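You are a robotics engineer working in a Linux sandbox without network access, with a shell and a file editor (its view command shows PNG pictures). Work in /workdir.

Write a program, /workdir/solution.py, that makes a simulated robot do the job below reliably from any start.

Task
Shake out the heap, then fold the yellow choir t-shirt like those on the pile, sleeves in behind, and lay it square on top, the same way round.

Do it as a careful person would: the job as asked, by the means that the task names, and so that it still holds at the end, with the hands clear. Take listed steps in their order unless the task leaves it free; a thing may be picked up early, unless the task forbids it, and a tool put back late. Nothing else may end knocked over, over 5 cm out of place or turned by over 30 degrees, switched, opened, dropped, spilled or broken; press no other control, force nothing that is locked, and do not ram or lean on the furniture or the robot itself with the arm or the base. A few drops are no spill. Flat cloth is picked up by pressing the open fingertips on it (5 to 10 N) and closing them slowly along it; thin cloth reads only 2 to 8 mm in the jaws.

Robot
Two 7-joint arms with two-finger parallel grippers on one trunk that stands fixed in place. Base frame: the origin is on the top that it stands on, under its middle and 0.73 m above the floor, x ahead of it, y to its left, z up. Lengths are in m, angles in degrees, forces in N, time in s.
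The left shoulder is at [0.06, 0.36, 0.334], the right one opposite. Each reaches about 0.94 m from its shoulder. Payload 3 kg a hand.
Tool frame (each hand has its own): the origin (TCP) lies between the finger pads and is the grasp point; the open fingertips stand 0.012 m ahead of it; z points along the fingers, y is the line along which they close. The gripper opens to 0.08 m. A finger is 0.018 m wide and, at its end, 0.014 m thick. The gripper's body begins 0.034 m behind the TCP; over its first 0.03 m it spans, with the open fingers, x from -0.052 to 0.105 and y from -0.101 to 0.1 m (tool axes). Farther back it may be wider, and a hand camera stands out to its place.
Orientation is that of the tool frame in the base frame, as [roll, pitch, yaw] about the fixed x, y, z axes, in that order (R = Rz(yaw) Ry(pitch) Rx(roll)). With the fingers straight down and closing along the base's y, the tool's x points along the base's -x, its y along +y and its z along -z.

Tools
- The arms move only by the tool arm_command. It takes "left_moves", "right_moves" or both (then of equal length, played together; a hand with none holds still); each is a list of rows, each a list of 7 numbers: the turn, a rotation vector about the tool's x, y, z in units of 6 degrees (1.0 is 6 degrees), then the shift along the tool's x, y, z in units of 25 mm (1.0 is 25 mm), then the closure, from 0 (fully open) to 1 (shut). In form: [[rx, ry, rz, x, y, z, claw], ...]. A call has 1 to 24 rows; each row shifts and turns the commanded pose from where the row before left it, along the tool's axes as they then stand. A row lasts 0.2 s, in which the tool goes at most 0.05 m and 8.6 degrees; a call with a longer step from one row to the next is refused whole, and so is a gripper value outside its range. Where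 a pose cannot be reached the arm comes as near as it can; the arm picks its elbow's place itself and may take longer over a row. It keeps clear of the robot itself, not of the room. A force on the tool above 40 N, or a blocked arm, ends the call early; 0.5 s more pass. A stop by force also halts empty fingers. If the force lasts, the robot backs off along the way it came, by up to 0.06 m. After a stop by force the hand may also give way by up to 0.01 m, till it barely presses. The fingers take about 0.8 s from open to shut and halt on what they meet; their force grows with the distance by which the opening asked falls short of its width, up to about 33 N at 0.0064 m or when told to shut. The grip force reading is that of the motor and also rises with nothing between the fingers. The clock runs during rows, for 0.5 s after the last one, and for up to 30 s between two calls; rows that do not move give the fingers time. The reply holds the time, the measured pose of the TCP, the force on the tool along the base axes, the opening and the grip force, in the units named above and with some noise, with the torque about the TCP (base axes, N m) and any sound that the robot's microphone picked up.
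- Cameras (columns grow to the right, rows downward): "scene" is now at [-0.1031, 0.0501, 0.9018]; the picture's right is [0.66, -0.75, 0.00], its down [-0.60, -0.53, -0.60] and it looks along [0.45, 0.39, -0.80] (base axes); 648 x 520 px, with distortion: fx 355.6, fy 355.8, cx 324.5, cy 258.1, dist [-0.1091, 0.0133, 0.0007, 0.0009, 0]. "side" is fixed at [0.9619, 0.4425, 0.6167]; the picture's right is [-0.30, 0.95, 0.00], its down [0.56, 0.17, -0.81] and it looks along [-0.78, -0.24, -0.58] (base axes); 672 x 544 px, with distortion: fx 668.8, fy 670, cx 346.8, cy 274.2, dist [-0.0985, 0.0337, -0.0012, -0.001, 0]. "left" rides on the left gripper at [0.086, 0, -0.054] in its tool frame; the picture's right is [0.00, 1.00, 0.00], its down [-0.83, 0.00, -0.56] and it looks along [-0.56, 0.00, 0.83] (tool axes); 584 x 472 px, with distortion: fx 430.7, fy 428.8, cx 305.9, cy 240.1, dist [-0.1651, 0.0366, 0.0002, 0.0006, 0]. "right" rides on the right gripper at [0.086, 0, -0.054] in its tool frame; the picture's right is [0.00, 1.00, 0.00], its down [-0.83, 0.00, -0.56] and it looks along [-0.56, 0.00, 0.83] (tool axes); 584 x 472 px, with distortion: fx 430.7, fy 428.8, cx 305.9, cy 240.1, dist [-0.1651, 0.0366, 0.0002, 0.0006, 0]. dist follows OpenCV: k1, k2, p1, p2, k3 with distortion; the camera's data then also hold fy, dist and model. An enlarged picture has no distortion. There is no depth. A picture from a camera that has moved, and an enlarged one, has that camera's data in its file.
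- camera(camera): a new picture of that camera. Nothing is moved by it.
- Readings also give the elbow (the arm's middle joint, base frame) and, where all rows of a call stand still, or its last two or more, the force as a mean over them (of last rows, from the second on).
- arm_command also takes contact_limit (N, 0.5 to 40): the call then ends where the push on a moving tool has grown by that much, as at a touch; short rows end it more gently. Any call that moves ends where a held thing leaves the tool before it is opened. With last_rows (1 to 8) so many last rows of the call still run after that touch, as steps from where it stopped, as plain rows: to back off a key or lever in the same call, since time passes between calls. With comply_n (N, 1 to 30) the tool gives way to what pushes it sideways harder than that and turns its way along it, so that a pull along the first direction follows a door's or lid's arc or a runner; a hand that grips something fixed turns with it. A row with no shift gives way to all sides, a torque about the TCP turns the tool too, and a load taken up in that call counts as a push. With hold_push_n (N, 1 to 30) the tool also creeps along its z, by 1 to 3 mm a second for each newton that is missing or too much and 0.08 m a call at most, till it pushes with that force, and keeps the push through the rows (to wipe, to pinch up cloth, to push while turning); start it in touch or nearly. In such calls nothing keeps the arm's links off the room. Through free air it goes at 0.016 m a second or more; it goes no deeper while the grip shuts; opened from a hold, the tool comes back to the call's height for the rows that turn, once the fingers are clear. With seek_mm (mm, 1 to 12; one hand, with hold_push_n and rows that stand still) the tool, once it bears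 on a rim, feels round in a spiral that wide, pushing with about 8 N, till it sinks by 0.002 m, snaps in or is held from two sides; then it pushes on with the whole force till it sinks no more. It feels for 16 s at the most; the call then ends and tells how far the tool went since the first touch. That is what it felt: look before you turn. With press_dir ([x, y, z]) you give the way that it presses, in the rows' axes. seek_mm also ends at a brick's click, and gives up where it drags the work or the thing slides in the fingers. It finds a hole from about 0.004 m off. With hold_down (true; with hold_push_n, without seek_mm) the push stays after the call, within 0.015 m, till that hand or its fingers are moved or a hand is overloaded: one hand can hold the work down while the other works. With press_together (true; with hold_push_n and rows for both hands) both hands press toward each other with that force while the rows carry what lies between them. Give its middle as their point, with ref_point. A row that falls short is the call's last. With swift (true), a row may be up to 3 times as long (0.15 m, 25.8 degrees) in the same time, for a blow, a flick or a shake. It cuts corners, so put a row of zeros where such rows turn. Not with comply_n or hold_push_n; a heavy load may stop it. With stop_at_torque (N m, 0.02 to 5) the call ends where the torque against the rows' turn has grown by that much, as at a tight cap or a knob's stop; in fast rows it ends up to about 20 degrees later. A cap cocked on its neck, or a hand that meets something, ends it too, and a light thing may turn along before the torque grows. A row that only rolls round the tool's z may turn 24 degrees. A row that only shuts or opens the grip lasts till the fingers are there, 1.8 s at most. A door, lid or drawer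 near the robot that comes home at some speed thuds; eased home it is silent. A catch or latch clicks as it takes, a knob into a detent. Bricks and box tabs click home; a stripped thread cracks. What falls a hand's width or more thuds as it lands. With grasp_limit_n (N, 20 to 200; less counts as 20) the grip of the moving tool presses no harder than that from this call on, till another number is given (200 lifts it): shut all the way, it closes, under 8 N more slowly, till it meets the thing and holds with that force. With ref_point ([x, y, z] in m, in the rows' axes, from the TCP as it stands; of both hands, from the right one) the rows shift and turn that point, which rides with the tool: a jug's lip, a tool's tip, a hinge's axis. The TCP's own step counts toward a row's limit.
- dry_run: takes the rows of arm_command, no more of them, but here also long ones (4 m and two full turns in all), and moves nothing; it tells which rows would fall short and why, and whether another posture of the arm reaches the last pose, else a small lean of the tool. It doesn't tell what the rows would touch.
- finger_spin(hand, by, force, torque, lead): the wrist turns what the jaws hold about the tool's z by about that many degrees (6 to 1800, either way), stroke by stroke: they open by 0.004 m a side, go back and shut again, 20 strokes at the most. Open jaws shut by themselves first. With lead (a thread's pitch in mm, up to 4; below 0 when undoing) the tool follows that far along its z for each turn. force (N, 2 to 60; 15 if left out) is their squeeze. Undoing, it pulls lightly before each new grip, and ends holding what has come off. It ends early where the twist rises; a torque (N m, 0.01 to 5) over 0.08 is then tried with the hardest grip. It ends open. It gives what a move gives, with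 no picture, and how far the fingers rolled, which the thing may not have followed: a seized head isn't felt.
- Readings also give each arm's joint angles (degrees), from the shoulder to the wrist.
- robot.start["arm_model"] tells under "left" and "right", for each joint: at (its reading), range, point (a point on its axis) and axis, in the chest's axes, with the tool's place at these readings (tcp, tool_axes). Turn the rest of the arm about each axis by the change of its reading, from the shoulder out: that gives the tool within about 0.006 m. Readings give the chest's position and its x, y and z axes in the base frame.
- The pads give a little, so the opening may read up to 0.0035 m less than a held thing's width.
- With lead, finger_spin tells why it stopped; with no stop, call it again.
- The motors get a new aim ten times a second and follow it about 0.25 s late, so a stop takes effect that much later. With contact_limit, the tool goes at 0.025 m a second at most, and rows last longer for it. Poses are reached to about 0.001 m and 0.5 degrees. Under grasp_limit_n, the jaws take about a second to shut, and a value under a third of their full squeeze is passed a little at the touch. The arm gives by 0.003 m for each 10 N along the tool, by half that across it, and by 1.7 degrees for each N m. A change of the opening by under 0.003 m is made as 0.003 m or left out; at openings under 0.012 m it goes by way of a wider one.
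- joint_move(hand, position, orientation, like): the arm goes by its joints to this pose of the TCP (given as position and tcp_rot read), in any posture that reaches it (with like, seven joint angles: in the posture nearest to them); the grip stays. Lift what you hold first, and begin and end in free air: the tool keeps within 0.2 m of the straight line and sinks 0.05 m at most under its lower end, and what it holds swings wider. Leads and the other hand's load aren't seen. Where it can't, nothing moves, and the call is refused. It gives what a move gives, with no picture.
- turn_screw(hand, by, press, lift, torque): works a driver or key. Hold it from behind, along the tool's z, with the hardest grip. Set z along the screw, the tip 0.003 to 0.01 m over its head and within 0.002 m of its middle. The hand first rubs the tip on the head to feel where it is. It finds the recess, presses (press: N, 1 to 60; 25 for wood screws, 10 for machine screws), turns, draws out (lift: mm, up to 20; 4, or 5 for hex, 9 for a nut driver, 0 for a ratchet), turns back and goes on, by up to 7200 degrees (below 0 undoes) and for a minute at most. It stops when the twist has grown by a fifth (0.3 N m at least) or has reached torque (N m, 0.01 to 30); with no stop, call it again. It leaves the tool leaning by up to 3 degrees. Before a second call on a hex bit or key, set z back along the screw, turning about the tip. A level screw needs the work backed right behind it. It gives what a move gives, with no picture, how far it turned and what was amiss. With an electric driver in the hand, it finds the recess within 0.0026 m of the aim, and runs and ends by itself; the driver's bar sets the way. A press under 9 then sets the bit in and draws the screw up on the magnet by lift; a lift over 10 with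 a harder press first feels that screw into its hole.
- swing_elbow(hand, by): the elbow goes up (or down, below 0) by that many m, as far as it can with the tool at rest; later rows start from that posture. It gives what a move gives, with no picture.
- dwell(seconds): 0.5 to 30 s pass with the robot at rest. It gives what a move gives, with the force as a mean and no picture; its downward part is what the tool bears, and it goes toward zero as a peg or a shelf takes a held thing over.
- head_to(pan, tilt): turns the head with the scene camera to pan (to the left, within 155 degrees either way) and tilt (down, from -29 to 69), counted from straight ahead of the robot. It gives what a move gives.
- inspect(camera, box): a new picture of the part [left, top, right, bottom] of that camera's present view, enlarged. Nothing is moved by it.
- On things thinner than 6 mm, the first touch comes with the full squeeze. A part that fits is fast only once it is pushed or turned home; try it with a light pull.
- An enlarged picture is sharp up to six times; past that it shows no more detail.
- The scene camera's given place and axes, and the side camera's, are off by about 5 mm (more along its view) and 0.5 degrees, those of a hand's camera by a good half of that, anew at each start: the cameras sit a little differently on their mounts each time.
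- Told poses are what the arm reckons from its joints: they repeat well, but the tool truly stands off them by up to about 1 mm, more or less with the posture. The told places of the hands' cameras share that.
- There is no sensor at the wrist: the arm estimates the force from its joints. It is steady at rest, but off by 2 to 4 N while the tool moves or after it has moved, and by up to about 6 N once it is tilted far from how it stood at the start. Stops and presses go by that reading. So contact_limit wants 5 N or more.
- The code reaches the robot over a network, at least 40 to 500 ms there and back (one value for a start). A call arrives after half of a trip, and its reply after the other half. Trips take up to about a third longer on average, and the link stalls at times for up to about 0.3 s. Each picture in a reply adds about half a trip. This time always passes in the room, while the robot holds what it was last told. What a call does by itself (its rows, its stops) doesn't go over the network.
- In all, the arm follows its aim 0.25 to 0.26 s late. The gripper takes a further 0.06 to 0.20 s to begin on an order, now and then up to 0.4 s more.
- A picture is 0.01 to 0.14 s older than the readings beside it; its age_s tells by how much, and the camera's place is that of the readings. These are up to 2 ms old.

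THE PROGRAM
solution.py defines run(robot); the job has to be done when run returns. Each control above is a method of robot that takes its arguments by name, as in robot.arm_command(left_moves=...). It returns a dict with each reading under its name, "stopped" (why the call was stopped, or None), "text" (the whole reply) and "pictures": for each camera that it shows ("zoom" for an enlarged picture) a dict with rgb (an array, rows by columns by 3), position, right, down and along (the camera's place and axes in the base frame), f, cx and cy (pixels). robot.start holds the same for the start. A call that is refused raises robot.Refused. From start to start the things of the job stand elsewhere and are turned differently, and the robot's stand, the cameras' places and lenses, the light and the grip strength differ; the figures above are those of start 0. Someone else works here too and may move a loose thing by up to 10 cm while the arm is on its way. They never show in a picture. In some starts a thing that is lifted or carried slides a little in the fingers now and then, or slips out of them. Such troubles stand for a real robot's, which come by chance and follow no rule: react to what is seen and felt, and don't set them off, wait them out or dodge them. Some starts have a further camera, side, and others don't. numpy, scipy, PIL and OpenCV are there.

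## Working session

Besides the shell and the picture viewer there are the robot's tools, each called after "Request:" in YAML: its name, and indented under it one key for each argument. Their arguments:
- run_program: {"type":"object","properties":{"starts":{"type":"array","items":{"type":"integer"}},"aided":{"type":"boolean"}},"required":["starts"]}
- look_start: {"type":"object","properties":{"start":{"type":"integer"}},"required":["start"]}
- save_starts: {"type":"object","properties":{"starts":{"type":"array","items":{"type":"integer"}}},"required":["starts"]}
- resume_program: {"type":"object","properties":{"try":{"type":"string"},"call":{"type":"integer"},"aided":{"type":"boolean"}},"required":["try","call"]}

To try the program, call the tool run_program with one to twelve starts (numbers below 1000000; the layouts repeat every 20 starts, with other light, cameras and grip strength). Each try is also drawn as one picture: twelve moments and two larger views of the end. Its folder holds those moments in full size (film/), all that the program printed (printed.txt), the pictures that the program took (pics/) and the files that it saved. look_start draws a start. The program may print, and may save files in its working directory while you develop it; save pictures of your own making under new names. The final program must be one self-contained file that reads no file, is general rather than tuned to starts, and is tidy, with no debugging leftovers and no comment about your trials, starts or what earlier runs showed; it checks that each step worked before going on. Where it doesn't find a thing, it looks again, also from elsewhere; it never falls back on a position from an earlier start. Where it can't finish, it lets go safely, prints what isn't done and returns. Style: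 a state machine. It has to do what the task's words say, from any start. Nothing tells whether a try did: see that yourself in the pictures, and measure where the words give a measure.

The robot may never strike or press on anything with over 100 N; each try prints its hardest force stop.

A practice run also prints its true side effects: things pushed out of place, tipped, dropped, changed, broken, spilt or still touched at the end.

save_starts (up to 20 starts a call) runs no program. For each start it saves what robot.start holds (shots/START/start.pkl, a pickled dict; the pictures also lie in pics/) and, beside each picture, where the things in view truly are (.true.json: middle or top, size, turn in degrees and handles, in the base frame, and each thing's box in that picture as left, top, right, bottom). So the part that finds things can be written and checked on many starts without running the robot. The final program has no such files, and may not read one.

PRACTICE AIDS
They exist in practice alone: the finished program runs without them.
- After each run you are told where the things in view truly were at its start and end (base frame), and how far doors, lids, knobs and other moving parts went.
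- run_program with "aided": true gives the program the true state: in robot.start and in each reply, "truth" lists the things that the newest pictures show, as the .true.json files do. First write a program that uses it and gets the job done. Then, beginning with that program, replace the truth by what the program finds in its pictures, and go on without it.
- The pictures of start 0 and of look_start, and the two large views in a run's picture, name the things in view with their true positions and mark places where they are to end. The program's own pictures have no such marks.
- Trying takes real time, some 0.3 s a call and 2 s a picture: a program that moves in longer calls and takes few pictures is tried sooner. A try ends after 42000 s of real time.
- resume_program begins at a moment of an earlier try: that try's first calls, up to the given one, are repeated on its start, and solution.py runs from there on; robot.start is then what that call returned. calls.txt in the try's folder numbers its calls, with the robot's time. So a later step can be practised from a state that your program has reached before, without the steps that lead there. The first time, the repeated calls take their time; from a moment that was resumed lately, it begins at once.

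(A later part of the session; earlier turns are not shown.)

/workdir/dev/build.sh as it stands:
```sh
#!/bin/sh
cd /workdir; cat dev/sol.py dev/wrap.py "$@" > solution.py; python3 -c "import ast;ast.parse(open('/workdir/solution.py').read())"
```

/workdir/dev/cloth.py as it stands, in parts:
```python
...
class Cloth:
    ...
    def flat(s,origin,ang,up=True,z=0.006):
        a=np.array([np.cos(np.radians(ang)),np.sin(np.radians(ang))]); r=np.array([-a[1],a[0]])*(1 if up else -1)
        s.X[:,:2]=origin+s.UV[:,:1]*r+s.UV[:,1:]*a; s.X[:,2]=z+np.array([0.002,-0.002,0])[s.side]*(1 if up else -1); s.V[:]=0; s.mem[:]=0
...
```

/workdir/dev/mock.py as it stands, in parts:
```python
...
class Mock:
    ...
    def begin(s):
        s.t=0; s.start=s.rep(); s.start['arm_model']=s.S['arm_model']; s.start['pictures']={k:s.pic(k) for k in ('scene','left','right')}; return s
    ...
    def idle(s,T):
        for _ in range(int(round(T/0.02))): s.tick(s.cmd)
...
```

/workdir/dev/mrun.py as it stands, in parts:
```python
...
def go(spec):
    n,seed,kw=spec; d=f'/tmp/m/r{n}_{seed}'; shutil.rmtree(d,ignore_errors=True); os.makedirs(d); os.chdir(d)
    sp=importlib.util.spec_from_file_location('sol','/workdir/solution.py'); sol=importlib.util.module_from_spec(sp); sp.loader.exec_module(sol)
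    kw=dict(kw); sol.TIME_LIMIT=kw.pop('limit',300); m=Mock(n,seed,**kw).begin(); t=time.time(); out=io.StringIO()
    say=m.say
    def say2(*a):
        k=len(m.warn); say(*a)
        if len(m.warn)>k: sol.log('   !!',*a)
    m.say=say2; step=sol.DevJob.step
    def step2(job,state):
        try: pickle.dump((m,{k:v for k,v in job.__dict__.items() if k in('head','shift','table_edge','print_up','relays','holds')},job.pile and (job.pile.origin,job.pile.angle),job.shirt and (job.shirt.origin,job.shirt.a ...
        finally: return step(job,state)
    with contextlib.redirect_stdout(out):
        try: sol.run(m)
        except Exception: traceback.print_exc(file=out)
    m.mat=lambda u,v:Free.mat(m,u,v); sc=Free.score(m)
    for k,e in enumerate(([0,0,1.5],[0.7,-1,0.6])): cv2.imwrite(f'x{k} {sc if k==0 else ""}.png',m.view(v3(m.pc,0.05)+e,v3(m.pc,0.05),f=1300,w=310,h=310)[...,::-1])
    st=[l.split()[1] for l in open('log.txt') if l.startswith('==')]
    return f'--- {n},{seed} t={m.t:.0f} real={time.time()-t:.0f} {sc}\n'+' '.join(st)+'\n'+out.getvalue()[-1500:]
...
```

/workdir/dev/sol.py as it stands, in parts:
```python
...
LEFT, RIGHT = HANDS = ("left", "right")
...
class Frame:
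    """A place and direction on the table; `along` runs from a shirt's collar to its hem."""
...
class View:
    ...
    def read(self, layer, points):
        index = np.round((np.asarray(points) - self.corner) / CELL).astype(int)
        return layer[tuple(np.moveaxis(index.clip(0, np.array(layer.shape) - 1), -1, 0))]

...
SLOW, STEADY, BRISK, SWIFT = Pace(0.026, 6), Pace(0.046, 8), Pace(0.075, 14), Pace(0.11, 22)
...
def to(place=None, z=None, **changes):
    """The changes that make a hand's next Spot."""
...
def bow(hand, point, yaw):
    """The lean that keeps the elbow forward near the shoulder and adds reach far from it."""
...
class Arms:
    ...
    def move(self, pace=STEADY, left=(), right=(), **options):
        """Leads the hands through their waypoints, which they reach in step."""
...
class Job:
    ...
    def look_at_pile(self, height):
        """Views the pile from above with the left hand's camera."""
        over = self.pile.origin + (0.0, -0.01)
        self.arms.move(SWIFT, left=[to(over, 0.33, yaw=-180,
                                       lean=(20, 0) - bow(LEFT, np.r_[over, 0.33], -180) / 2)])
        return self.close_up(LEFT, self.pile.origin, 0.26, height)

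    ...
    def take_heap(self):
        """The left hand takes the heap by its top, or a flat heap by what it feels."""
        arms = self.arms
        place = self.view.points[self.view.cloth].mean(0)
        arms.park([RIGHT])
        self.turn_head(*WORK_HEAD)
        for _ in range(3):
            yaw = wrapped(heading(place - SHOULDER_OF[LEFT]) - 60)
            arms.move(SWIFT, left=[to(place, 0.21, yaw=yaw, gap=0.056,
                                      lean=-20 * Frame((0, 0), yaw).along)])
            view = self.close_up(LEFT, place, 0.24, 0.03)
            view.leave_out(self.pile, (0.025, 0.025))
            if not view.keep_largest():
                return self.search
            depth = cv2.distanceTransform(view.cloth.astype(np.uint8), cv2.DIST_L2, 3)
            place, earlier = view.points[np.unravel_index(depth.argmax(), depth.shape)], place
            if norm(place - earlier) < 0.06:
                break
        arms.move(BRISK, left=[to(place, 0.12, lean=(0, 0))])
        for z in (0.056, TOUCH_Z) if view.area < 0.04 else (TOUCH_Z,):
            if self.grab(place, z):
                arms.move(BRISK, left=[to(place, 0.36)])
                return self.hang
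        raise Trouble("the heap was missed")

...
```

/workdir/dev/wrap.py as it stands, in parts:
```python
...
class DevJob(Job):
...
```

View /workdir/dev/v.png

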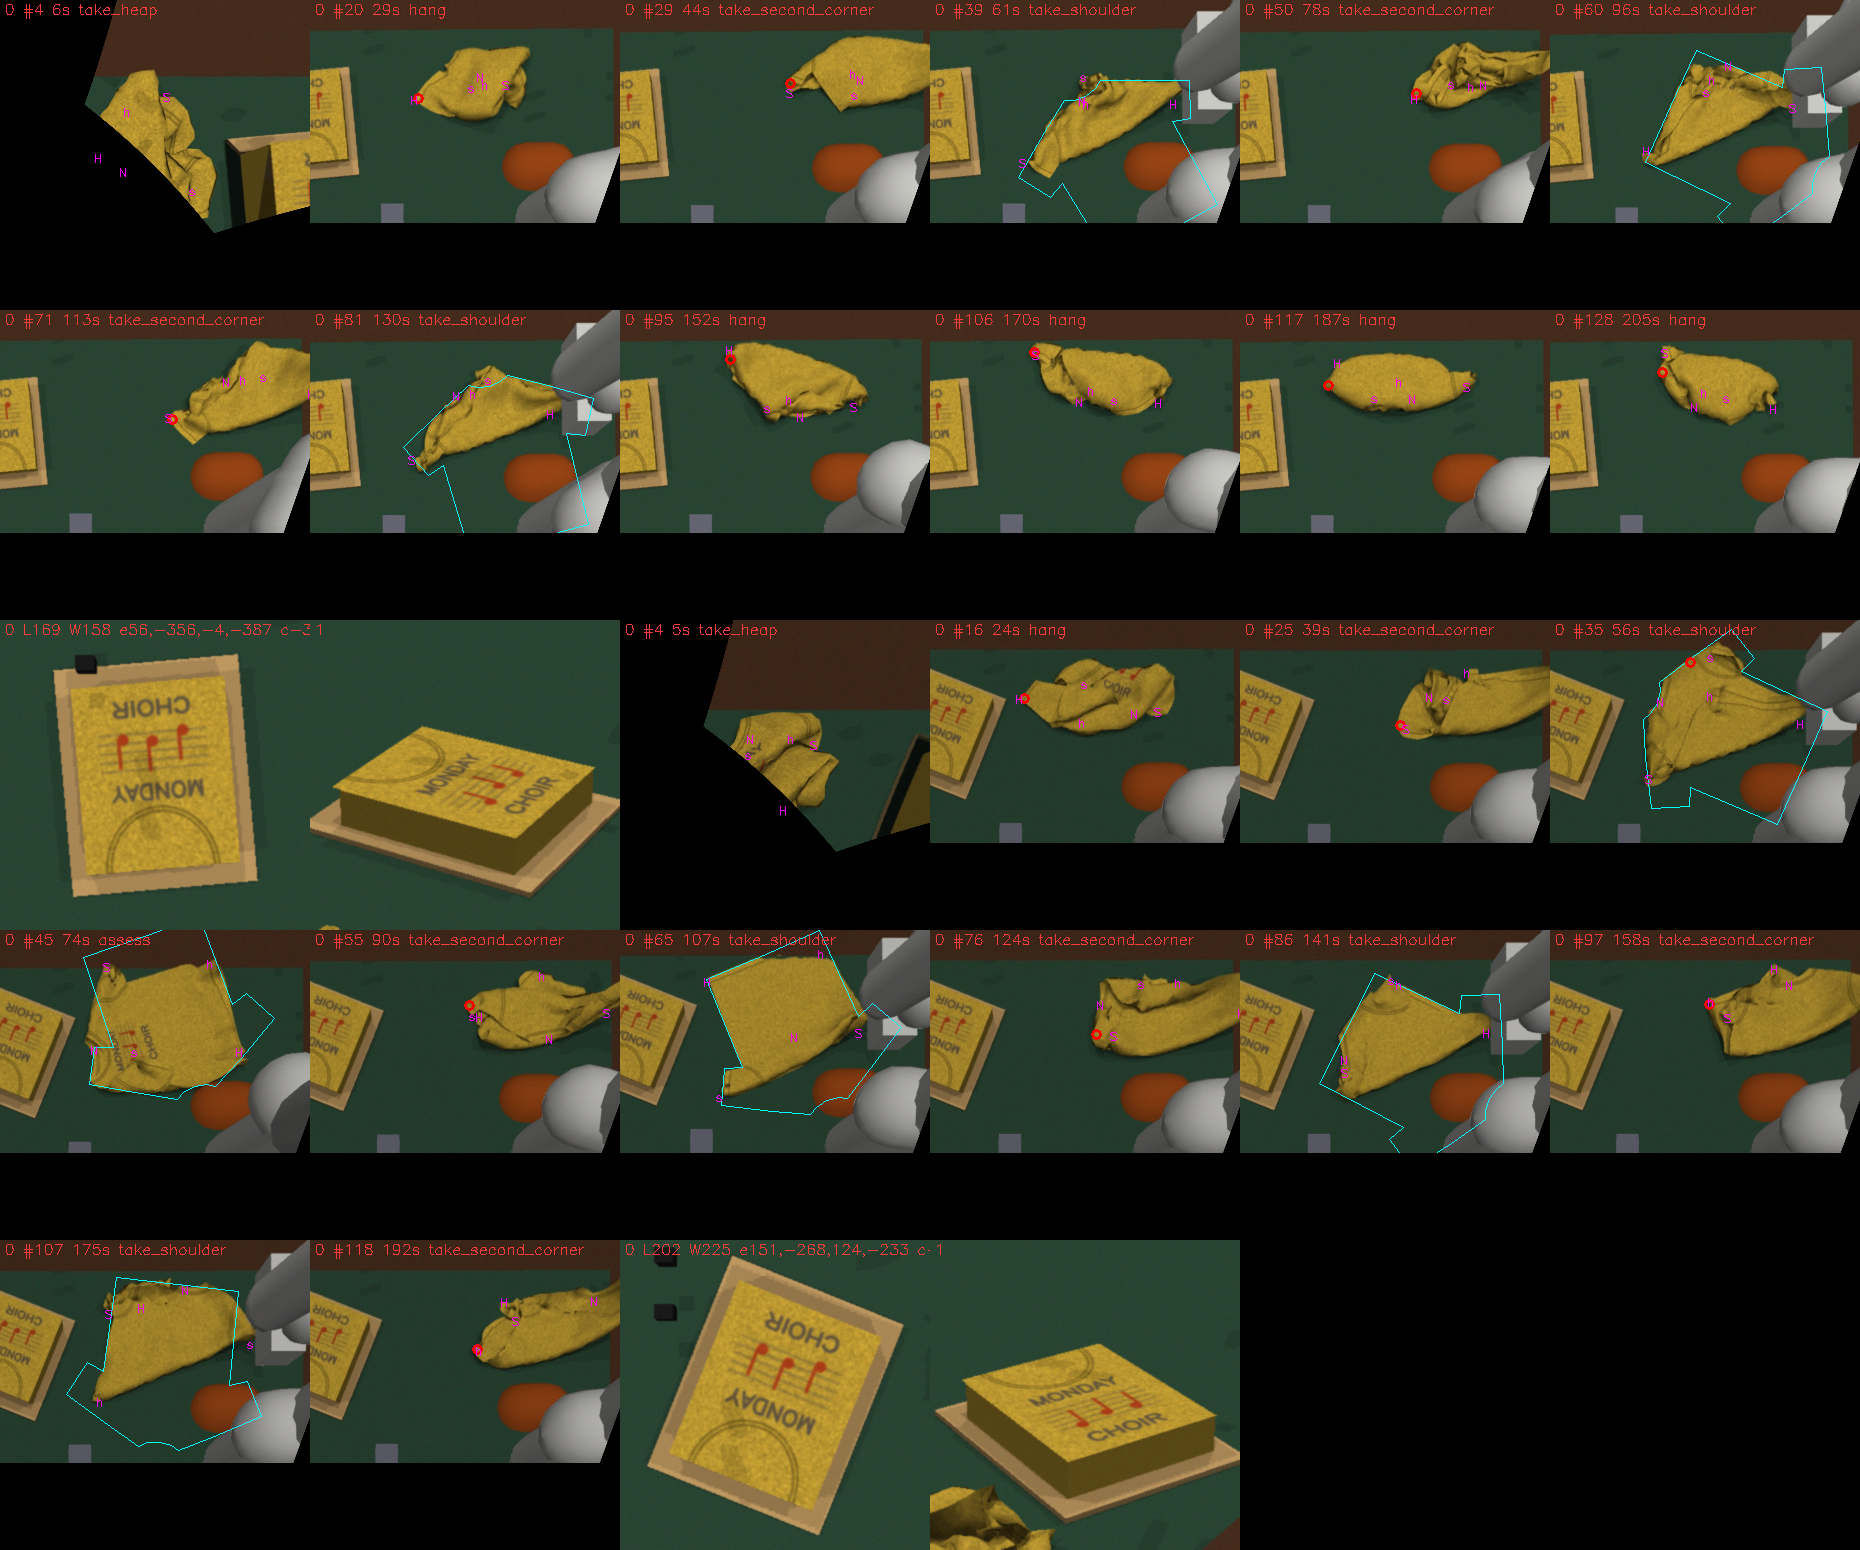

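```bash
cd /workdir; python3 - <<'E'
s=open('dev/sol.py').read()
s=s.replace("""        over = self.pile.origin + (0.0, -0.01)
        self.arms.move(SWIFT, left=[to(over, 0.33, yaw=-180,
                                       lean=(20, 0) - bow(LEFT, np.r_[over, 0.33], -180) / 2)])
""","""        over = self.pile.origin + (0.04, -0.05)
        self.arms.move(SWIFT, left=[to(over, 0.30, yaw=-90, lean=(0, -28))])
""")
s=s.replace("lean=-20 * Frame((0, 0), yaw).along)","lean=25 * Frame((0, 0), yaw).along)")
open('dev/sol.py','w').write(s)
s=open('dev/mrun.py').read()
s=s.replace("m=Mock(n,seed,**kw).begin();","flat=kw.pop('flat',None); m=Mock(n,seed,heap=flat is None,**kw)\n    if flat is not None:\n        ymax=min(0.03,m.pc[1]-0.16); m.c.flat([0.30-0.21*ymax,ymax],-80,up=bool(flat)); m.idle(0.5); sol.DevJob.take_heap=lambda j,f=sol.DevJob.take_heap:f(j) if j.head else j.assess\n    m.begin();")
open('dev/mrun.py','w').write(s)
E
dev/build.sh && python3 dev/mrun.py "[(0,0),(10,0)]" "dict(layers='all',limit=110,flat=0)"; python3 dev/sheet.py /tmp/m/r0_0 /tmp/m/r10_0; grep -v "  #" /tmp/m/r10_0/log.txt | cut -c1-150 | head -90
```

```text
--- 0,0 t=127 real=69 L193 W203 e60,-389,23,-375 c-455 h42
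survey <lambda> assess take_side lay assess halve take_fold <lambda> hang hang take_second_corner spread take_shoulder take_hem hang take_second_corner
   !! t=22.8 arms meet  -0.012 (5, 6) [ 0.52 -0.16  0.16] [ 0.24 -0.21  0.15]
   !! t=26.0 arms meet  -0.001 (5, 6) [ 0.52 -0.16  0.01] [ 0.24 -0.21  0.02]
   !! t=28.1 arms meet  -0.006 (5, 6) [ 0.53 -0.16  0.08] [ 0.24 -0.21  0.08]
   !! t=28.6 elbow right [-0.143 -0.231  0.555]
   !! t=28.6 arms meet  -0.011 (5, 6) [ 0.53 -0.16  0.17] [ 0.24 -0.21  0.17]
   !! t=28.8 elbow right [-0.161 -0.244  0.545]
   !! t=28.8 arms meet  -0.011 (5, 6) [ 0.53 -0.16  0.22] [ 0.24 -0.21  0.22]
   !! t=29.0 elbow right [-0.171 -0.253  0.539]
   !! t=29.0 arms meet  -0.011 (5, 6) [ 0.53 -0.16  0.26] [ 0.24 -0.21  0.26]
   !! t=29.2 elbow right [-0.159 -0.259  0.554]
   !! t=29.2 arms meet  -0.01 (5, 6) [ 0.52 -0.14  0.26] [ 0.24 -0.23  0.26]
   !! t=29.4 elbow right [-0.147 -0.266  0.569]
   !! t=29.4 arms meet  -0.006 (5, 6) [ 0.51 -0.13  0.26] [ 0.25 -0.24  0.26]
Not done: the shirt does not lie folded on the pile.

--- 10,0 t=84 real=42 L232 W207 e1,-18,5,0 c9 h35
survey <lambda> assess take_side lay assess take_side lay assess halve take_fold stack check
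   !! t=40.3 arms meet  -0.01 (5, 6) [ 0.51 -0.16  0.16] [ 0.23 -0.22  0.15]
   !! t=45.7 arms meet  -0.004 (5, 6) [ 0.51 -0.15  0.08] [ 0.23 -0.22  0.08]
   !! t=46.2 elbow right [-0.141 -0.246  0.565]
   !! t=46.2 arms meet  -0.01 (5, 6) [ 0.51 -0.15  0.17] [ 0.23 -0.22  0.17]
   !! t=46.4 elbow right [-0.161 -0.26   0.553]
   !! t=46.4 arms meet  -0.011 (5, 6) [ 0.51 -0.15  0.22] [ 0.23 -0.22  0.22]
   !! t=46.6 elbow right [-0.172 -0.269  0.545]
   !! t=46.6 arms meet  -0.011 (5, 6) [ 0.51 -0.15  0.26] [ 0.23 -0.22  0.26]
   !! t=46.8 elbow right [-0.159 -0.275  0.561]
   !! t=46.8 arms meet  -0.013 (5, 6) [ 0.51 -0.14  0.26] [ 0.23 -0.23  0.26]
   !! t=47.0 elbow right [-0.147 -0.281  0.574]
   !! t=47.0 arms meet  -0.007 (5, 6) [ 0.5  -0.12  0.26] [ 0.24 -0.24  0.26]
Done: the shirt lies folded on the pile.

== survey after #0 t=0.0 holding=[]
    fit [0.37, -0.067] -20.0 match 0.405
    fit [0.296, 0.229] -177.5 match 0.784
== <lambda> after #0 t=0.0 holding=[]
== assess after #0 t=0.0 holding=[]
    look True area 0.132 edge 0.54 shift [0.0, 0.0] truth [[0.5199999809265137, -0.35600000619888306, 0.0010000000474974513], [0.21299999952316284, -0
    fit [0.292, 0.033] -80.5 match 0.835
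    print_up False red 0 right at [0.03, 0.596]
    seen (0.04, 0.135, -0.01, 0.06) 1.0
    seen (0.0, 0.2, 0.3, 0.5) 1.0
== take_side after #3 t=4.1 holding=[]
    pinch left [0.427, 0.003] yaw -80.5
    pinch right [0.499, -0.342] yaw 99.5
    offset [0.0, -0.002] agree 0.997
    offset [0.006, -0.006] agree 0.993
== lay after #8 t=9.7 holding=['left', 'right']
== assess after #12 t=19.7 holding=[]
    look True area 0.119 edge 0.542 shift [0.003, -0.004] truth [[0.25699999928474426, -0.40400001406669617, 0.0010000000474974513], [0.55599999427795
    fit [0.324, 0.031] -78.5 match 0.54
    print_up True red 240 right at [-0.022, 0.589]
    seen (0.04, 0.135, -0.01, 0.06) 1.0
    seen (0.0, 0.2, 0.3, 0.5) 0.589
== take_side after #14 t=22.0 holding=[]
    pinch left [0.46, 0.005] yaw -78.5
    pinch right [0.522, -0.336] yaw 101.5
    offset [0.002, 0.0] agree 0.999
    offset [0.002, 0.0] agree 0.988
== lay after #19 t=27.6 holding=['left', 'right']
== assess after #23 t=37.4 holding=[]
    look True area 0.127 edge 0.544 shift [0.005, -0.004] truth [[0.2680000066757202, -0.41200000047683716, 0.0010000000474974513], [0.555000007152557
    fit [0.327, 0.028] -78.0 match 0.662
    print_up True red 282 right at [-0.03, 0.585]
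    seen (-0.1, 0.1, -0.01, 0.06) 1.0
    seen (-0.1, 0.1, 0.4, 0.5) 1.0
== halve after #25 t=39.4 holding=[]
    pinch left [0.514, -0.156] yaw -168.0
    pinch right [0.23, -0.216] yaw 12.0
   !! arms meet  -0.01 (5, 6) [0.51, -0.16, 0.16] [0.23, -0.22, 0.15]
    offset [0.0, 0.002] agree 0.989
    offset [-0.002, 0.0] agree 0.993
   !! arms meet  -0.004 (5, 6) [0.51, -0.15, 0.08] [0.23, -0.22, 0.08]
   !! elbow right [-0.141, -0.246, 0.565]
   !! arms meet  -0.01 (5, 6) [0.51, -0.15, 0.17] [0.23, -0.22, 0.17]
   !! elbow right [-0.161, -0.26, 0.553]
   !! arms meet  -0.011 (5, 6) [0.51, -0.15, 0.22] [0.23, -0.22, 0.22]
   !! elbow right [-0.172, -0.269, 0.545]
   !! arms meet  -0.011 (5, 6) [0.51, -0.15, 0.26] [0.23, -0.22, 0.26]
   !! elbow right [-0.159, -0.275, 0.561]
   !! arms meet  -0.013 (5, 6) [0.51, -0.14, 0.26] [0.23, -0.23, 0.26]
   !! elbow right [-0.147, -0.281, 0.574]
   !! arms meet  -0.007 (5, 6) [0.5, -0.12, 0.26] [0.24, -0.24, 0.26]
== take_fold after #33 t=53.2 holding=[]
    fit [0.297, 0.225] 3.0 match 0.892
    look True area 0.075 edge 0.542 shift [0.004, -0.003] truth [[0.3240000009536743, -0.26100000739097595, 0.0010000000474974513], [0.386000007390975
    fit [0.297, -0.127] 1.5 match 0.535
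    seen (-0.08, 0.08, -0.01, 0.03) 1.0
    pinch left [0.507, -0.196] yaw -178.5
    pinch right [0.342, -0.201] yaw 181.5
    offset [-0.012, 0.006] agree 0.966
    offset [0.0, 0.0] agree 0.994
== stack after #42 t=64.1 holding=['left', 'right']
    fit [0.243, 0.227] 1.0 match 0.459
== check after #48 t=75.9 holding=[]
END done True t 83.5 real 43.17
```

View /workdir/dev/v.png

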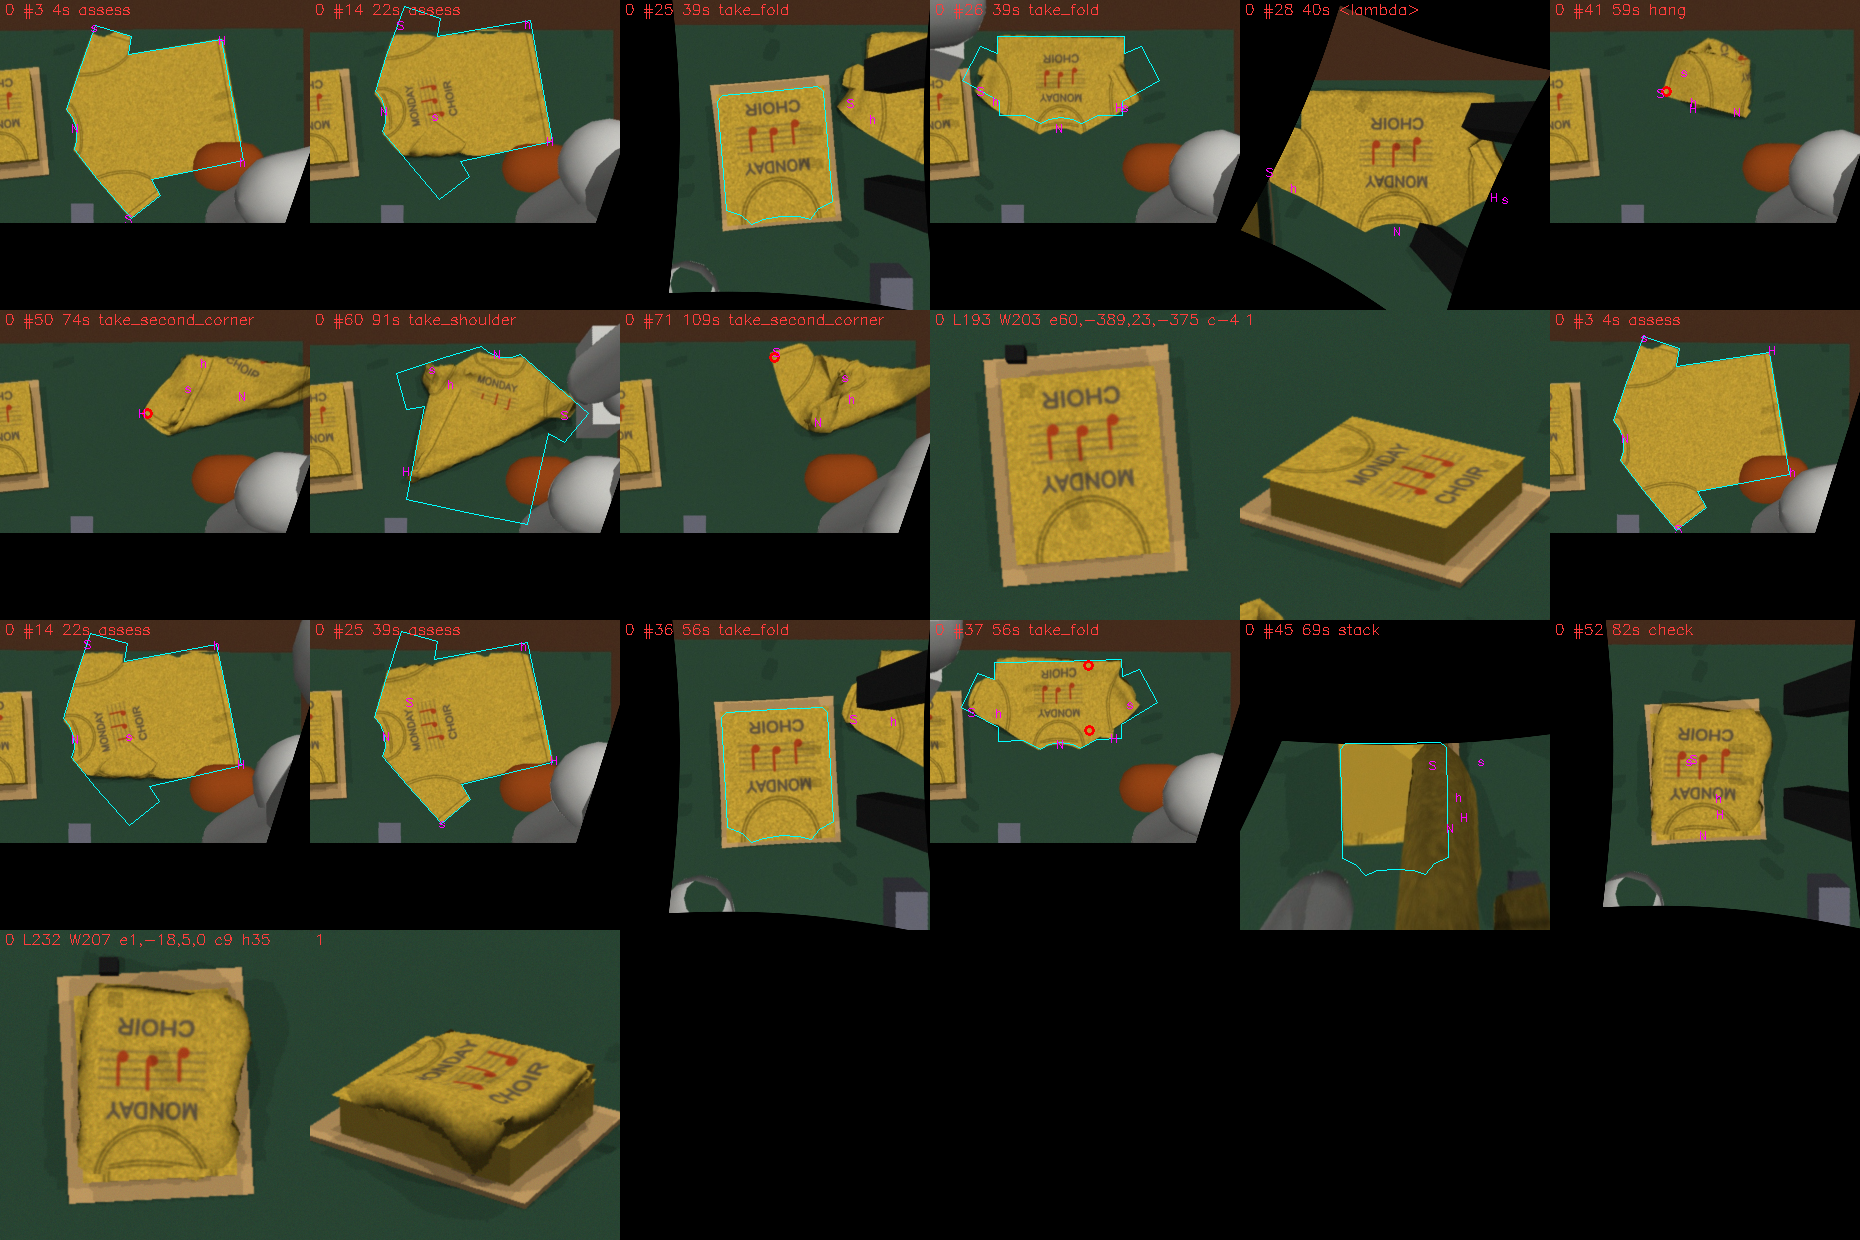

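```bash
cd /workdir; wc -l dev/sol.py dev/wrap.py; sed -n 1,420p dev/sol.py
```

```text
  988 dev/sol.py
   66 dev/wrap.py
 1054 total
"""Shake out a heaped t-shirt, fold it like those on the pile and lay it square on top.

The lowest point of a hanging shirt is one of its corners. The hands pass the shirt from corner to
corner and shake it until they hold a shoulder and a hem corner, and lay it out flat, print up. They
fold the lower half under the upper one, take it up along one side fold, so that this side hangs
behind, and lay it on the pile in an S, which puts the other side behind too.

Places on a shirt are (u, v): u across from its middle line, v along it from the top of the collar.
"""

from typing import NamedTuple

import cv2
import numpy as np
from scipy.ndimage import binary_fill_holes
from scipy.spatial.transform import Rotation

LEFT, RIGHT = HANDS = ("left", "right")
SHOULDER_OF = {LEFT: np.array([0.06, 0.36]), RIGHT: np.array([0.06, -0.36])}
YAW_MIDDLE = {LEFT: -90.0, RIGHT: 90.0}
FINGERS_DOWN = Rotation.from_euler("y", 180, degrees=True)
FULL_GAP = 0.08
LAYER = 0.0019  # gap of the jaws for each pinched layer
TOUCH_Z = 0.013  # the open fingertips press on flat cloth
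HOVER_Z = 0.11
ARM_STIFFNESS = 3300.0
TIME_LIMIT = 900.0

CELL = 0.002
WORK_HEAD = (0, 56)
WORK_BOX = [225, 195, 540, 447]
WORK_AREA = ((0.06, -0.58), (0.62, 0.20))
WHOLE_TABLE = ((0.0, -0.60), (0.64, 0.88))

PILE_TOP = 0.048
PILE_HALF = np.array([0.0945, 0.1145])
HEM_V = 0.415
SIDE_U = 0.157
FOLD_U = 0.075
SHOULDER_HOLD = np.array([0.128, 0.053])
HEM_HOLD = np.array([0.146, 0.403])


class Trouble(Exception):
    """A step did not work out."""


# ---------------------------------------------------------------- geometry


def norm(vector):
    return np.linalg.norm(vector, axis=-1)


def unit(vector):
    return np.asarray(vector, float) / max(norm(vector), 1e-9)


def heading(vector):
    return float(np.degrees(np.arctan2(vector[1], vector[0])))


def wrapped(angle, middle=0.0, period=360.0):
    return (angle - middle + period / 2) % period - period / 2 + middle


class Frame:
    """A place and direction on the table; `along` runs from a shirt's collar to its hem."""

    def __init__(self, origin, angle):
        self.origin = np.array(origin[:2], float)
        self.angle = wrapped(float(angle))
        self.along = np.array([np.cos(np.radians(angle)), np.sin(np.radians(angle))])
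        self.across = np.array([-self.along[1], self.along[0]])
        self.axes = np.array([self.across, self.along])

    def at(self, places):
        return self.origin + np.asarray(places) @ self.axes

    def local(self, points):
        return (np.asarray(points)[..., :2] - self.origin) @ self.axes.T


class Outline:
    """A symmetric shape, given by its half: points on its rim with their normals, and within it."""

    def __init__(self, half):
        half = np.array(half)
        self.ring = np.vstack([half, half[-2::-1] * [-1, 1]])
        rim, normals = [], []
        for start, end in zip(self.ring, self.ring[1:]):
            count = max(1, round(norm(end - start) / 0.01))
            rim += [start + (end - start) * (k + 0.5) / count for k in range(count)]
            normals += [unit(end - start)[::-1] * [1, -1]] * count
        self.rim, self.normals = np.array(rim), np.array(normals)
        self.middle = (self.ring.min(0) + self.ring.max(0)) / 2
        grid = self.middle + np.mgrid[-12:13, -12:13].reshape(2, -1).T * 0.025
        self.inside = grid[self.depth(grid) > 0]

    def depth(self, places):
        """How far the places lie within the shape."""
        ring = self.ring.astype(np.float32)
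        return np.array([cv2.pointPolygonTest(ring, tuple(map(float, p)), True) for p in places])


COLLAR = [(0, 0.016), (0.03, 0.011), (0.051, 0)]
SLEEVE = [(0.247, 0.11), (0.203, 0.194), (0.160, 0.178)]
SHIRT = Outline([*COLLAR, (0.135, 0.045), *SLEEVE, (0.155, HEM_V), (0, HEM_V)])
HALVED = Outline([*COLLAR, (0.092, 0.022), (0.155, 0.022), (0.155, 0.057), *SLEEVE,
                  (0.159, 0.22), (0, 0.22)])
FOLDED = Outline([(0, -0.103), (0.03, -0.105), (0.05, -0.112), (0.065, -0.095), (0.089, -0.084),
                  (0.089, 0.1), (0.08, 0.109), (0, 0.109)])


# ---------------------------------------------------------------- seeing


def project(picture, points):
    """Columns and rows at which a picture shows the points; -1 where it cannot."""
    offset = np.float32(points - np.asarray(picture["position"]))
    x, y, depth = (offset @ np.float32(picture[axis]) for axis in ("right", "down", "along"))
    x, y = x / np.maximum(depth, 0.01), y / np.maximum(depth, 0.01)
    r2 = x * x + y * y
    if picture.get("dist") is not None:
        k1, k2, p1, p2, k3 = picture["dist"]
        radial = 1 + r2 * (k1 + r2 * (k2 + r2 * k3))
        x, y = (x * radial + 2 * p1 * x * y + p2 * (r2 + 2 * x * x),
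                y * radial + 2 * p2 * x * y + p1 * (r2 + 2 * y * y))
    columns = picture["f"] * x + picture["cx"]
    rows = picture.get("fy", picture["f"]) * y + picture["cy"]
    return [np.float32(np.where((depth > 0.01) & (r2 < 2.2), v, -1)) for v in (columns, rows)]


def classify(picture, points):
    """Which of the points look like yellow cloth and green table, and how red they are."""
    image = cv2.GaussianBlur(picture["rgb"].astype(np.float32), (0, 0), 0.8)
    r, g, b = cv2.split(cv2.remap(image, *project(picture, points), cv2.INTER_LINEAR))
    warm = (g - b) / (r + g + b + 2)
    yellow = (warm > 0.18) & (r > 0.95 * g) & (g > 0.66 * r) & (r > 20)
    green = (g > 1.08 * r + 1) & (g > 1.08 * b) & (g > 12)
    return yellow, green, (r + 12) / (g + 12) * (r > 60)


def morph(mask, operation, size):
    kernel = cv2.getStructuringElement(cv2.MORPH_ELLIPSE, (size, size))
    return cv2.morphologyEx(mask.astype(np.uint8), operation, kernel) > 0


def pieces(mask, least):
    """The connected parts of a mask with at least that area, largest first."""
    _, labels, stats, _ = cv2.connectedComponentsWithStats(mask.astype(np.uint8))
    areas = stats[1:, cv2.CC_STAT_AREA] * CELL ** 2
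    return [labels == k + 1 for k in np.argsort(-areas) if areas[k] >= least]


class View:
    """A picture laid onto a level plane: where it shows cloth, bare table and red print."""

    def __init__(self, picture, area, height=0.003, shift=(0.0, 0.0)):
        self.corner = np.array(area[0])
        size = np.round((area[1] - self.corner) / CELL).astype(int) + 1
        self.points = self.corner + CELL * np.moveaxis(np.indices(size), 0, -1)
        cloth, self.bare, redness = classify(
            picture, np.dstack([self.points - shift, np.full(size, height)]))
        cloth = morph(cloth, cv2.MORPH_OPEN, 3)
        self.cloth = binary_fill_holes(morph(cloth, cv2.MORPH_CLOSE, 7)) & ~self.bare
        usual = np.percentile(redness[cloth], 70) if cloth.any() else np.inf
        self.red = (redness > 1.13 * usual) & morph(self.cloth, cv2.MORPH_ERODE, 7)

    def leave_out(self, pile, margin):
        covered = (np.abs(pile.local(self.points)) < PILE_HALF + margin).all(-1)
        self.cloth, self.bare, self.red = (m & ~covered for m in (self.cloth, self.bare, self.red))

    def keep_largest(self):
        """Keeps the largest piece of cloth alone and tells whether there is one."""
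        found = pieces(self.cloth, 0.002)
        self.cloth = found[0] if found else np.zeros_like(self.cloth)
        self.red &= self.cloth
        return bool(found)

    @property
    def area(self):
        return self.cloth.sum() * CELL ** 2

    @property
    def sign(self):
        return np.float32(self.cloth) - np.float32(self.bare)

    def read(self, layer, points):
        index = np.round((np.asarray(points) - self.corner) / CELL).astype(int)
        return layer[tuple(np.moveaxis(index.clip(0, np.array(layer.shape) - 1), -1, 0))]

    def edge(self, point, outward, span=0.03):
        """Where the cloth ends on the line through a point; the point itself if it does not."""
        line = point + np.outer(np.arange(-span, span, CELL / 2), outward)
        on = np.flatnonzero(self.read(self.cloth, line))
        return line[on[-1]] if len(on) and on[-1] < len(line) - 1 else point

    def tip(self, outward, near=None, radius=0.05):
        """The cloth's outermost point in a direction, and the way from there into the cloth."""
        cloth = self.points[self.cloth]
        among = cloth if near is None else cloth[norm(cloth - near) < radius]
        if len(among) < 20:
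            raise Trouble("there is no corner to take")
        reach = among @ outward
        tip = among[reach > reach.max() - 0.003].mean(0)
        tip = among[np.argmin(norm(among - tip))]
        return tip, unit(cloth[norm(cloth - tip) < 0.05].mean(0) - tip)

    def match(self, outline, frame, band=0.009):
        """For each point of the rim: 1 where the cloth ends there, about 0 where it does not."""
        inner, outer = (self.read(self.sign, frame.at(outline.rim + side * band * outline.normals))
                        for side in (-1, 1))
        return (inner - outer) / 2

    def fit(self, outline, middle, angle, turn, slide):
        """The frame in which an outline best covers the cloth and follows its edges."""
        pad = int((slide + 0.42) / CELL)
        sign = np.pad(self.sign, pad)
        cover = np.pad(np.float32(self.cloth), pad).ravel()
        strides = np.array([sign.shape[1], 1])

        def index(offsets):
            return np.round(offsets / CELL).astype(np.int32) @ strides

        def search(field, band, middle, angles, shifts, thin):
            rim, normals = outline.rim[::thin] - outline.middle, outline.normals[::thin]
            starts = index(middle + shifts - self.corner + pad * CELL)[:, None]
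            best = []
            for angle in angles:
                axes = Frame((0, 0), angle).axes
                inner, outer = (field.take(starts + index((rim + side * band * normals) @ axes),
                                           mode="clip").sum(1) for side in (-1, 1))
                covered = cover.take(starts + index((outline.inside - outline.middle) @ axes),
                                     mode="clip").sum(1)
                score = (inner - outer) * 0.005 * thin + covered * 0.005
                best.append((score.max(), angle, middle + shifts[score.argmax()]))
            return best

        def grid(step, count):
            return np.mgrid[-count:count + 1, -count:count + 1].reshape(2, -1).T * step

        coarse, medium, fine = (cv2.GaussianBlur(sign, (0, 0), s).ravel() for s in (3, 2, 1.2))
        rough = search(coarse, 0.014, np.asarray(middle), angle + np.arange(-turn, turn + 1, 5),
                       grid(0.012, round(slide / 0.012)), 2)
        polished = []
        for _, angle, middle in sorted(rough, key=lambda entry: -entry[0])[:8]:
            for field, band, turns, step in ((medium, 0.008, 1.5, 0.004), (fine, 0.005, 0.5, 0.002)):
                score, angle, middle = max(
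                    search(field, band, middle, angle + turns * np.arange(-2, 3), grid(step, 2), 1),
                    key=lambda entry: entry[0])
            polished.append((score, angle, middle))
        _, angle, middle = max(polished, key=lambda entry: entry[0])
        return Frame(Frame(middle, angle).at(-outline.middle), angle)

    def offset_to(self, close_up, span=0.034):
        """The shift that lays this view onto a close-up, and the share in which they then agree."""
        steps = round(span / CELL)
        size = np.array(close_up.cloth.shape) + 2 * steps
        around = close_up.corner + CELL * (np.moveaxis(np.indices(size), 0, -1) - steps)
        wide, near = self.read(self.sign, around), close_up.sign
        agree = cv2.matchTemplate(wide, near, cv2.TM_CCORR)
        known = cv2.matchTemplate(np.abs(wide), np.abs(near), cv2.TM_CCORR)
        if known[steps, steps] < 0.2 * near.size:
            return np.zeros(2), 1.0
        share = 0.5 + 0.5 * agree / np.maximum(known, 1)
        shifts = CELL * (steps - np.moveaxis(np.indices(share.shape), 0, -1))
        best = np.unravel_index(np.argmax(share - 0.8 * norm(shifts)), share.shape)
        return shifts[best], float(share[best])


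def find_pile(view, middle, angle, turn, slide):
    """The pile's frame, from its middle, and the share of its rim that is seen there."""
    view.bare = ~view.cloth
    pile = view.fit(FOLDED, middle, angle, turn, slide)
    return pile, float(view.match(FOLDED, pile).mean())


def print_place(view, frame, half):
    """Where the red print lies within a box about the frame's origin, or None."""
    red = frame.local(view.points[view.red])
    red = red[(np.abs(red) < half).all(1)]
    return red.mean(0) if len(red) >= 15 else None


# ---------------------------------------------------------------- moving


class Pace(NamedTuple):
    step: float
    turn: float


SLOW, STEADY, BRISK, SWIFT = Pace(0.026, 6), Pace(0.046, 8), Pace(0.075, 14), Pace(0.11, 22)


class Spot(NamedTuple):
    """A hand's pose: `lean` is the way and angle by which its wrist leans from upright."""
    point: np.ndarray
    yaw: float
    lean: np.ndarray
    gap: float


def to(place=None, z=None, **changes):
    """The changes that make a hand's next Spot."""
    if place is not None:
        changes["point"] = np.array([place[0], place[1], z], float)
    if "lean" in changes:
        changes["lean"] = np.array(changes["lean"], float)
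    return changes


def bow(hand, point, yaw):
    """The lean that keeps the elbow forward near the shoulder and adds reach far from it."""
    out = point[:2] - SHOULDER_OF[hand]
    stretch = np.hypot(norm(out), 1.1 * max(point[2] - 0.1, 0))
    near = np.interp(norm(out), [0.12, 0.19, 0.31], [45, 30, 0])
    lean = unit(out) * (near - np.interp(stretch, [0.76, 0.95], [0, 40]))
    closing = Frame((0, 0), yaw).across
    return lean - closing * (lean @ closing) * np.interp(point[2], [0.04, 0.12], [1, 0])


def rotations(hand, spots):
    leans = np.array([s.lean + bow(hand, s.point, s.yaw) for s in spots])
    tilts = Rotation.from_rotvec(np.radians(leans) @ [[0, 1, 0], [-1, 0, 0]])
    return tilts * Rotation.from_euler("z", [[s.yaw] for s in spots], degrees=True) * FINGERS_DOWN


def rows_through(hand, spots):
    """The rows of arm_command that lead from the first spot through the others."""
    turned = rotations(hand, spots)
    back = turned[:-1].inv()
    shifts = back.apply(np.diff([s.point for s in spots], axis=0))
    claws = np.clip([1 - s.gap / FULL_GAP for s in spots[1:]], 0, 1)
    return np.c_[np.degrees((back * turned[1:]).as_rotvec()) / 6, shifts / 0.025, claws]


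def between(start, goal, count):
    return [Spot(*(a + (b - a) * k / count for a, b in zip(start, goal))) for k in range(count + 1)]


class Arms:
    """Both arms, moved through Spots; raises Trouble where they stop, fall short or lose cloth."""

    def __init__(self, robot):
        self.robot = robot
        self.reading = robot.start
        self.spot = {hand: self.measured(hand, self.gap(hand)) for hand in HANDS}
        self.holding = {hand for hand in HANDS if 0.4 * LAYER < self.gap(hand) < 0.015}
        for hand in self.holding:
            self.spot[hand] = self.spot[hand]._replace(gap=0.0)

    def gap(self, hand):
        return self.reading[f"{hand}_finger_gap"]

    def push(self, hand):
        return self.reading[f"{hand}_contact_force"][2]

    def point(self, hand):
        return self.spot[hand].point

    def measured(self, hand, gap):
        point = np.array(self.reading[f"{hand}_position"], float)
        turned = Rotation.from_euler("xyz", self.reading[f"{hand}_tcp_rot"], degrees=True)
        up = turned.apply([0, 0, -1])
        lean = unit(up[:2]) * np.degrees(np.arccos(np.clip(up[2], -1, 1)))
        upright = Rotation.from_rotvec(np.radians([lean[1], -lean[0], 0])) * turned
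        yaw = wrapped(heading(upright.apply([-1, 0, 0])), YAW_MIDDLE[hand])
        return Spot(point, yaw, lean - bow(hand, point, yaw), gap)

    def play(self, paths, **options):
        """Plays one row for each spot of the paths, which are equally long."""
        for first in range(0, len(next(iter(paths.values()))), 24):
            part = {hand: path[first:first + 24] for hand, path in paths.items()}
            moves = {f"{hand}_moves": rows_through(hand, [self.spot[hand], *path]).tolist()
                     for hand, path in part.items()}
            self.reading = self.robot.arm_command(**moves, **options)
            stopped, short = self.reading["stopped"], "out of reach" in self.reading["text"]
            for hand, path in part.items():
                self.spot[hand] = self.measured(hand, path[-1].gap) if stopped or short else path[-1]
            lost = {hand for hand in self.holding if self.gap(hand) < 0.4 * LAYER}
            self.holding -= lost
            if lost:
                raise Trouble("the shirt slipped out of the fingers")
            if stopped and "contact_limit" not in options:
                raise Trouble(stopped)
            if any(norm(self.point(hand) - path[-1].point) > 0.012 and not stopped
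                   for hand, path in part.items()):
                raise Trouble("an arm fell short")

    def move(self, pace=STEADY, left=(), right=(), **options):
        """Leads the hands through their waypoints, which they reach in step."""
        ways = {hand: list(way) for hand, way in zip(HANDS, (left, right)) if way}
        paths = {hand: [self.spot[hand]] for hand in ways}
        for k in range(max(map(len, ways.values()))):
            goals = {hand: paths[hand][-1]._replace(**(way[k] if k < len(way) else {}))
                     for hand, way in ways.items()}
            count = 1
            while True:
                legs = {hand: between(paths[hand][-1], goals[hand], count) for hand in ways}
                rows = np.vstack([rows_through(hand, leg) for hand, leg in legs.items()])
                excess = max(norm(rows[:, :3]).max() * 6 / pace.turn,
                             norm(rows[:, 3:6]).max() * 0.025 / pace.step)
                if excess <= 1:
                    break
                count = max(count + 1, int(count * excess))
            for hand, leg in legs.items():
                paths[hand] += leg[1:]
        if pace.step > STEADY.step:
            options["swift"] = True
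        self.play({hand: path[1:] for hand, path in paths.items()}, **options)

    def jiggle(self, gaps):
        """Sets each hand's gaps row by row; a slight rocking keeps the rows at their pace."""
        paths = {}
        for hand, steps in gaps.items():
            spot = self.spot[hand]
            rock = np.r_[Frame((0, 0), spot.yaw).along, 0] * 0.0012
            paths[hand] = [spot._replace(point=spot.point + rock * ((k + 1) % 2), gap=gap)
```

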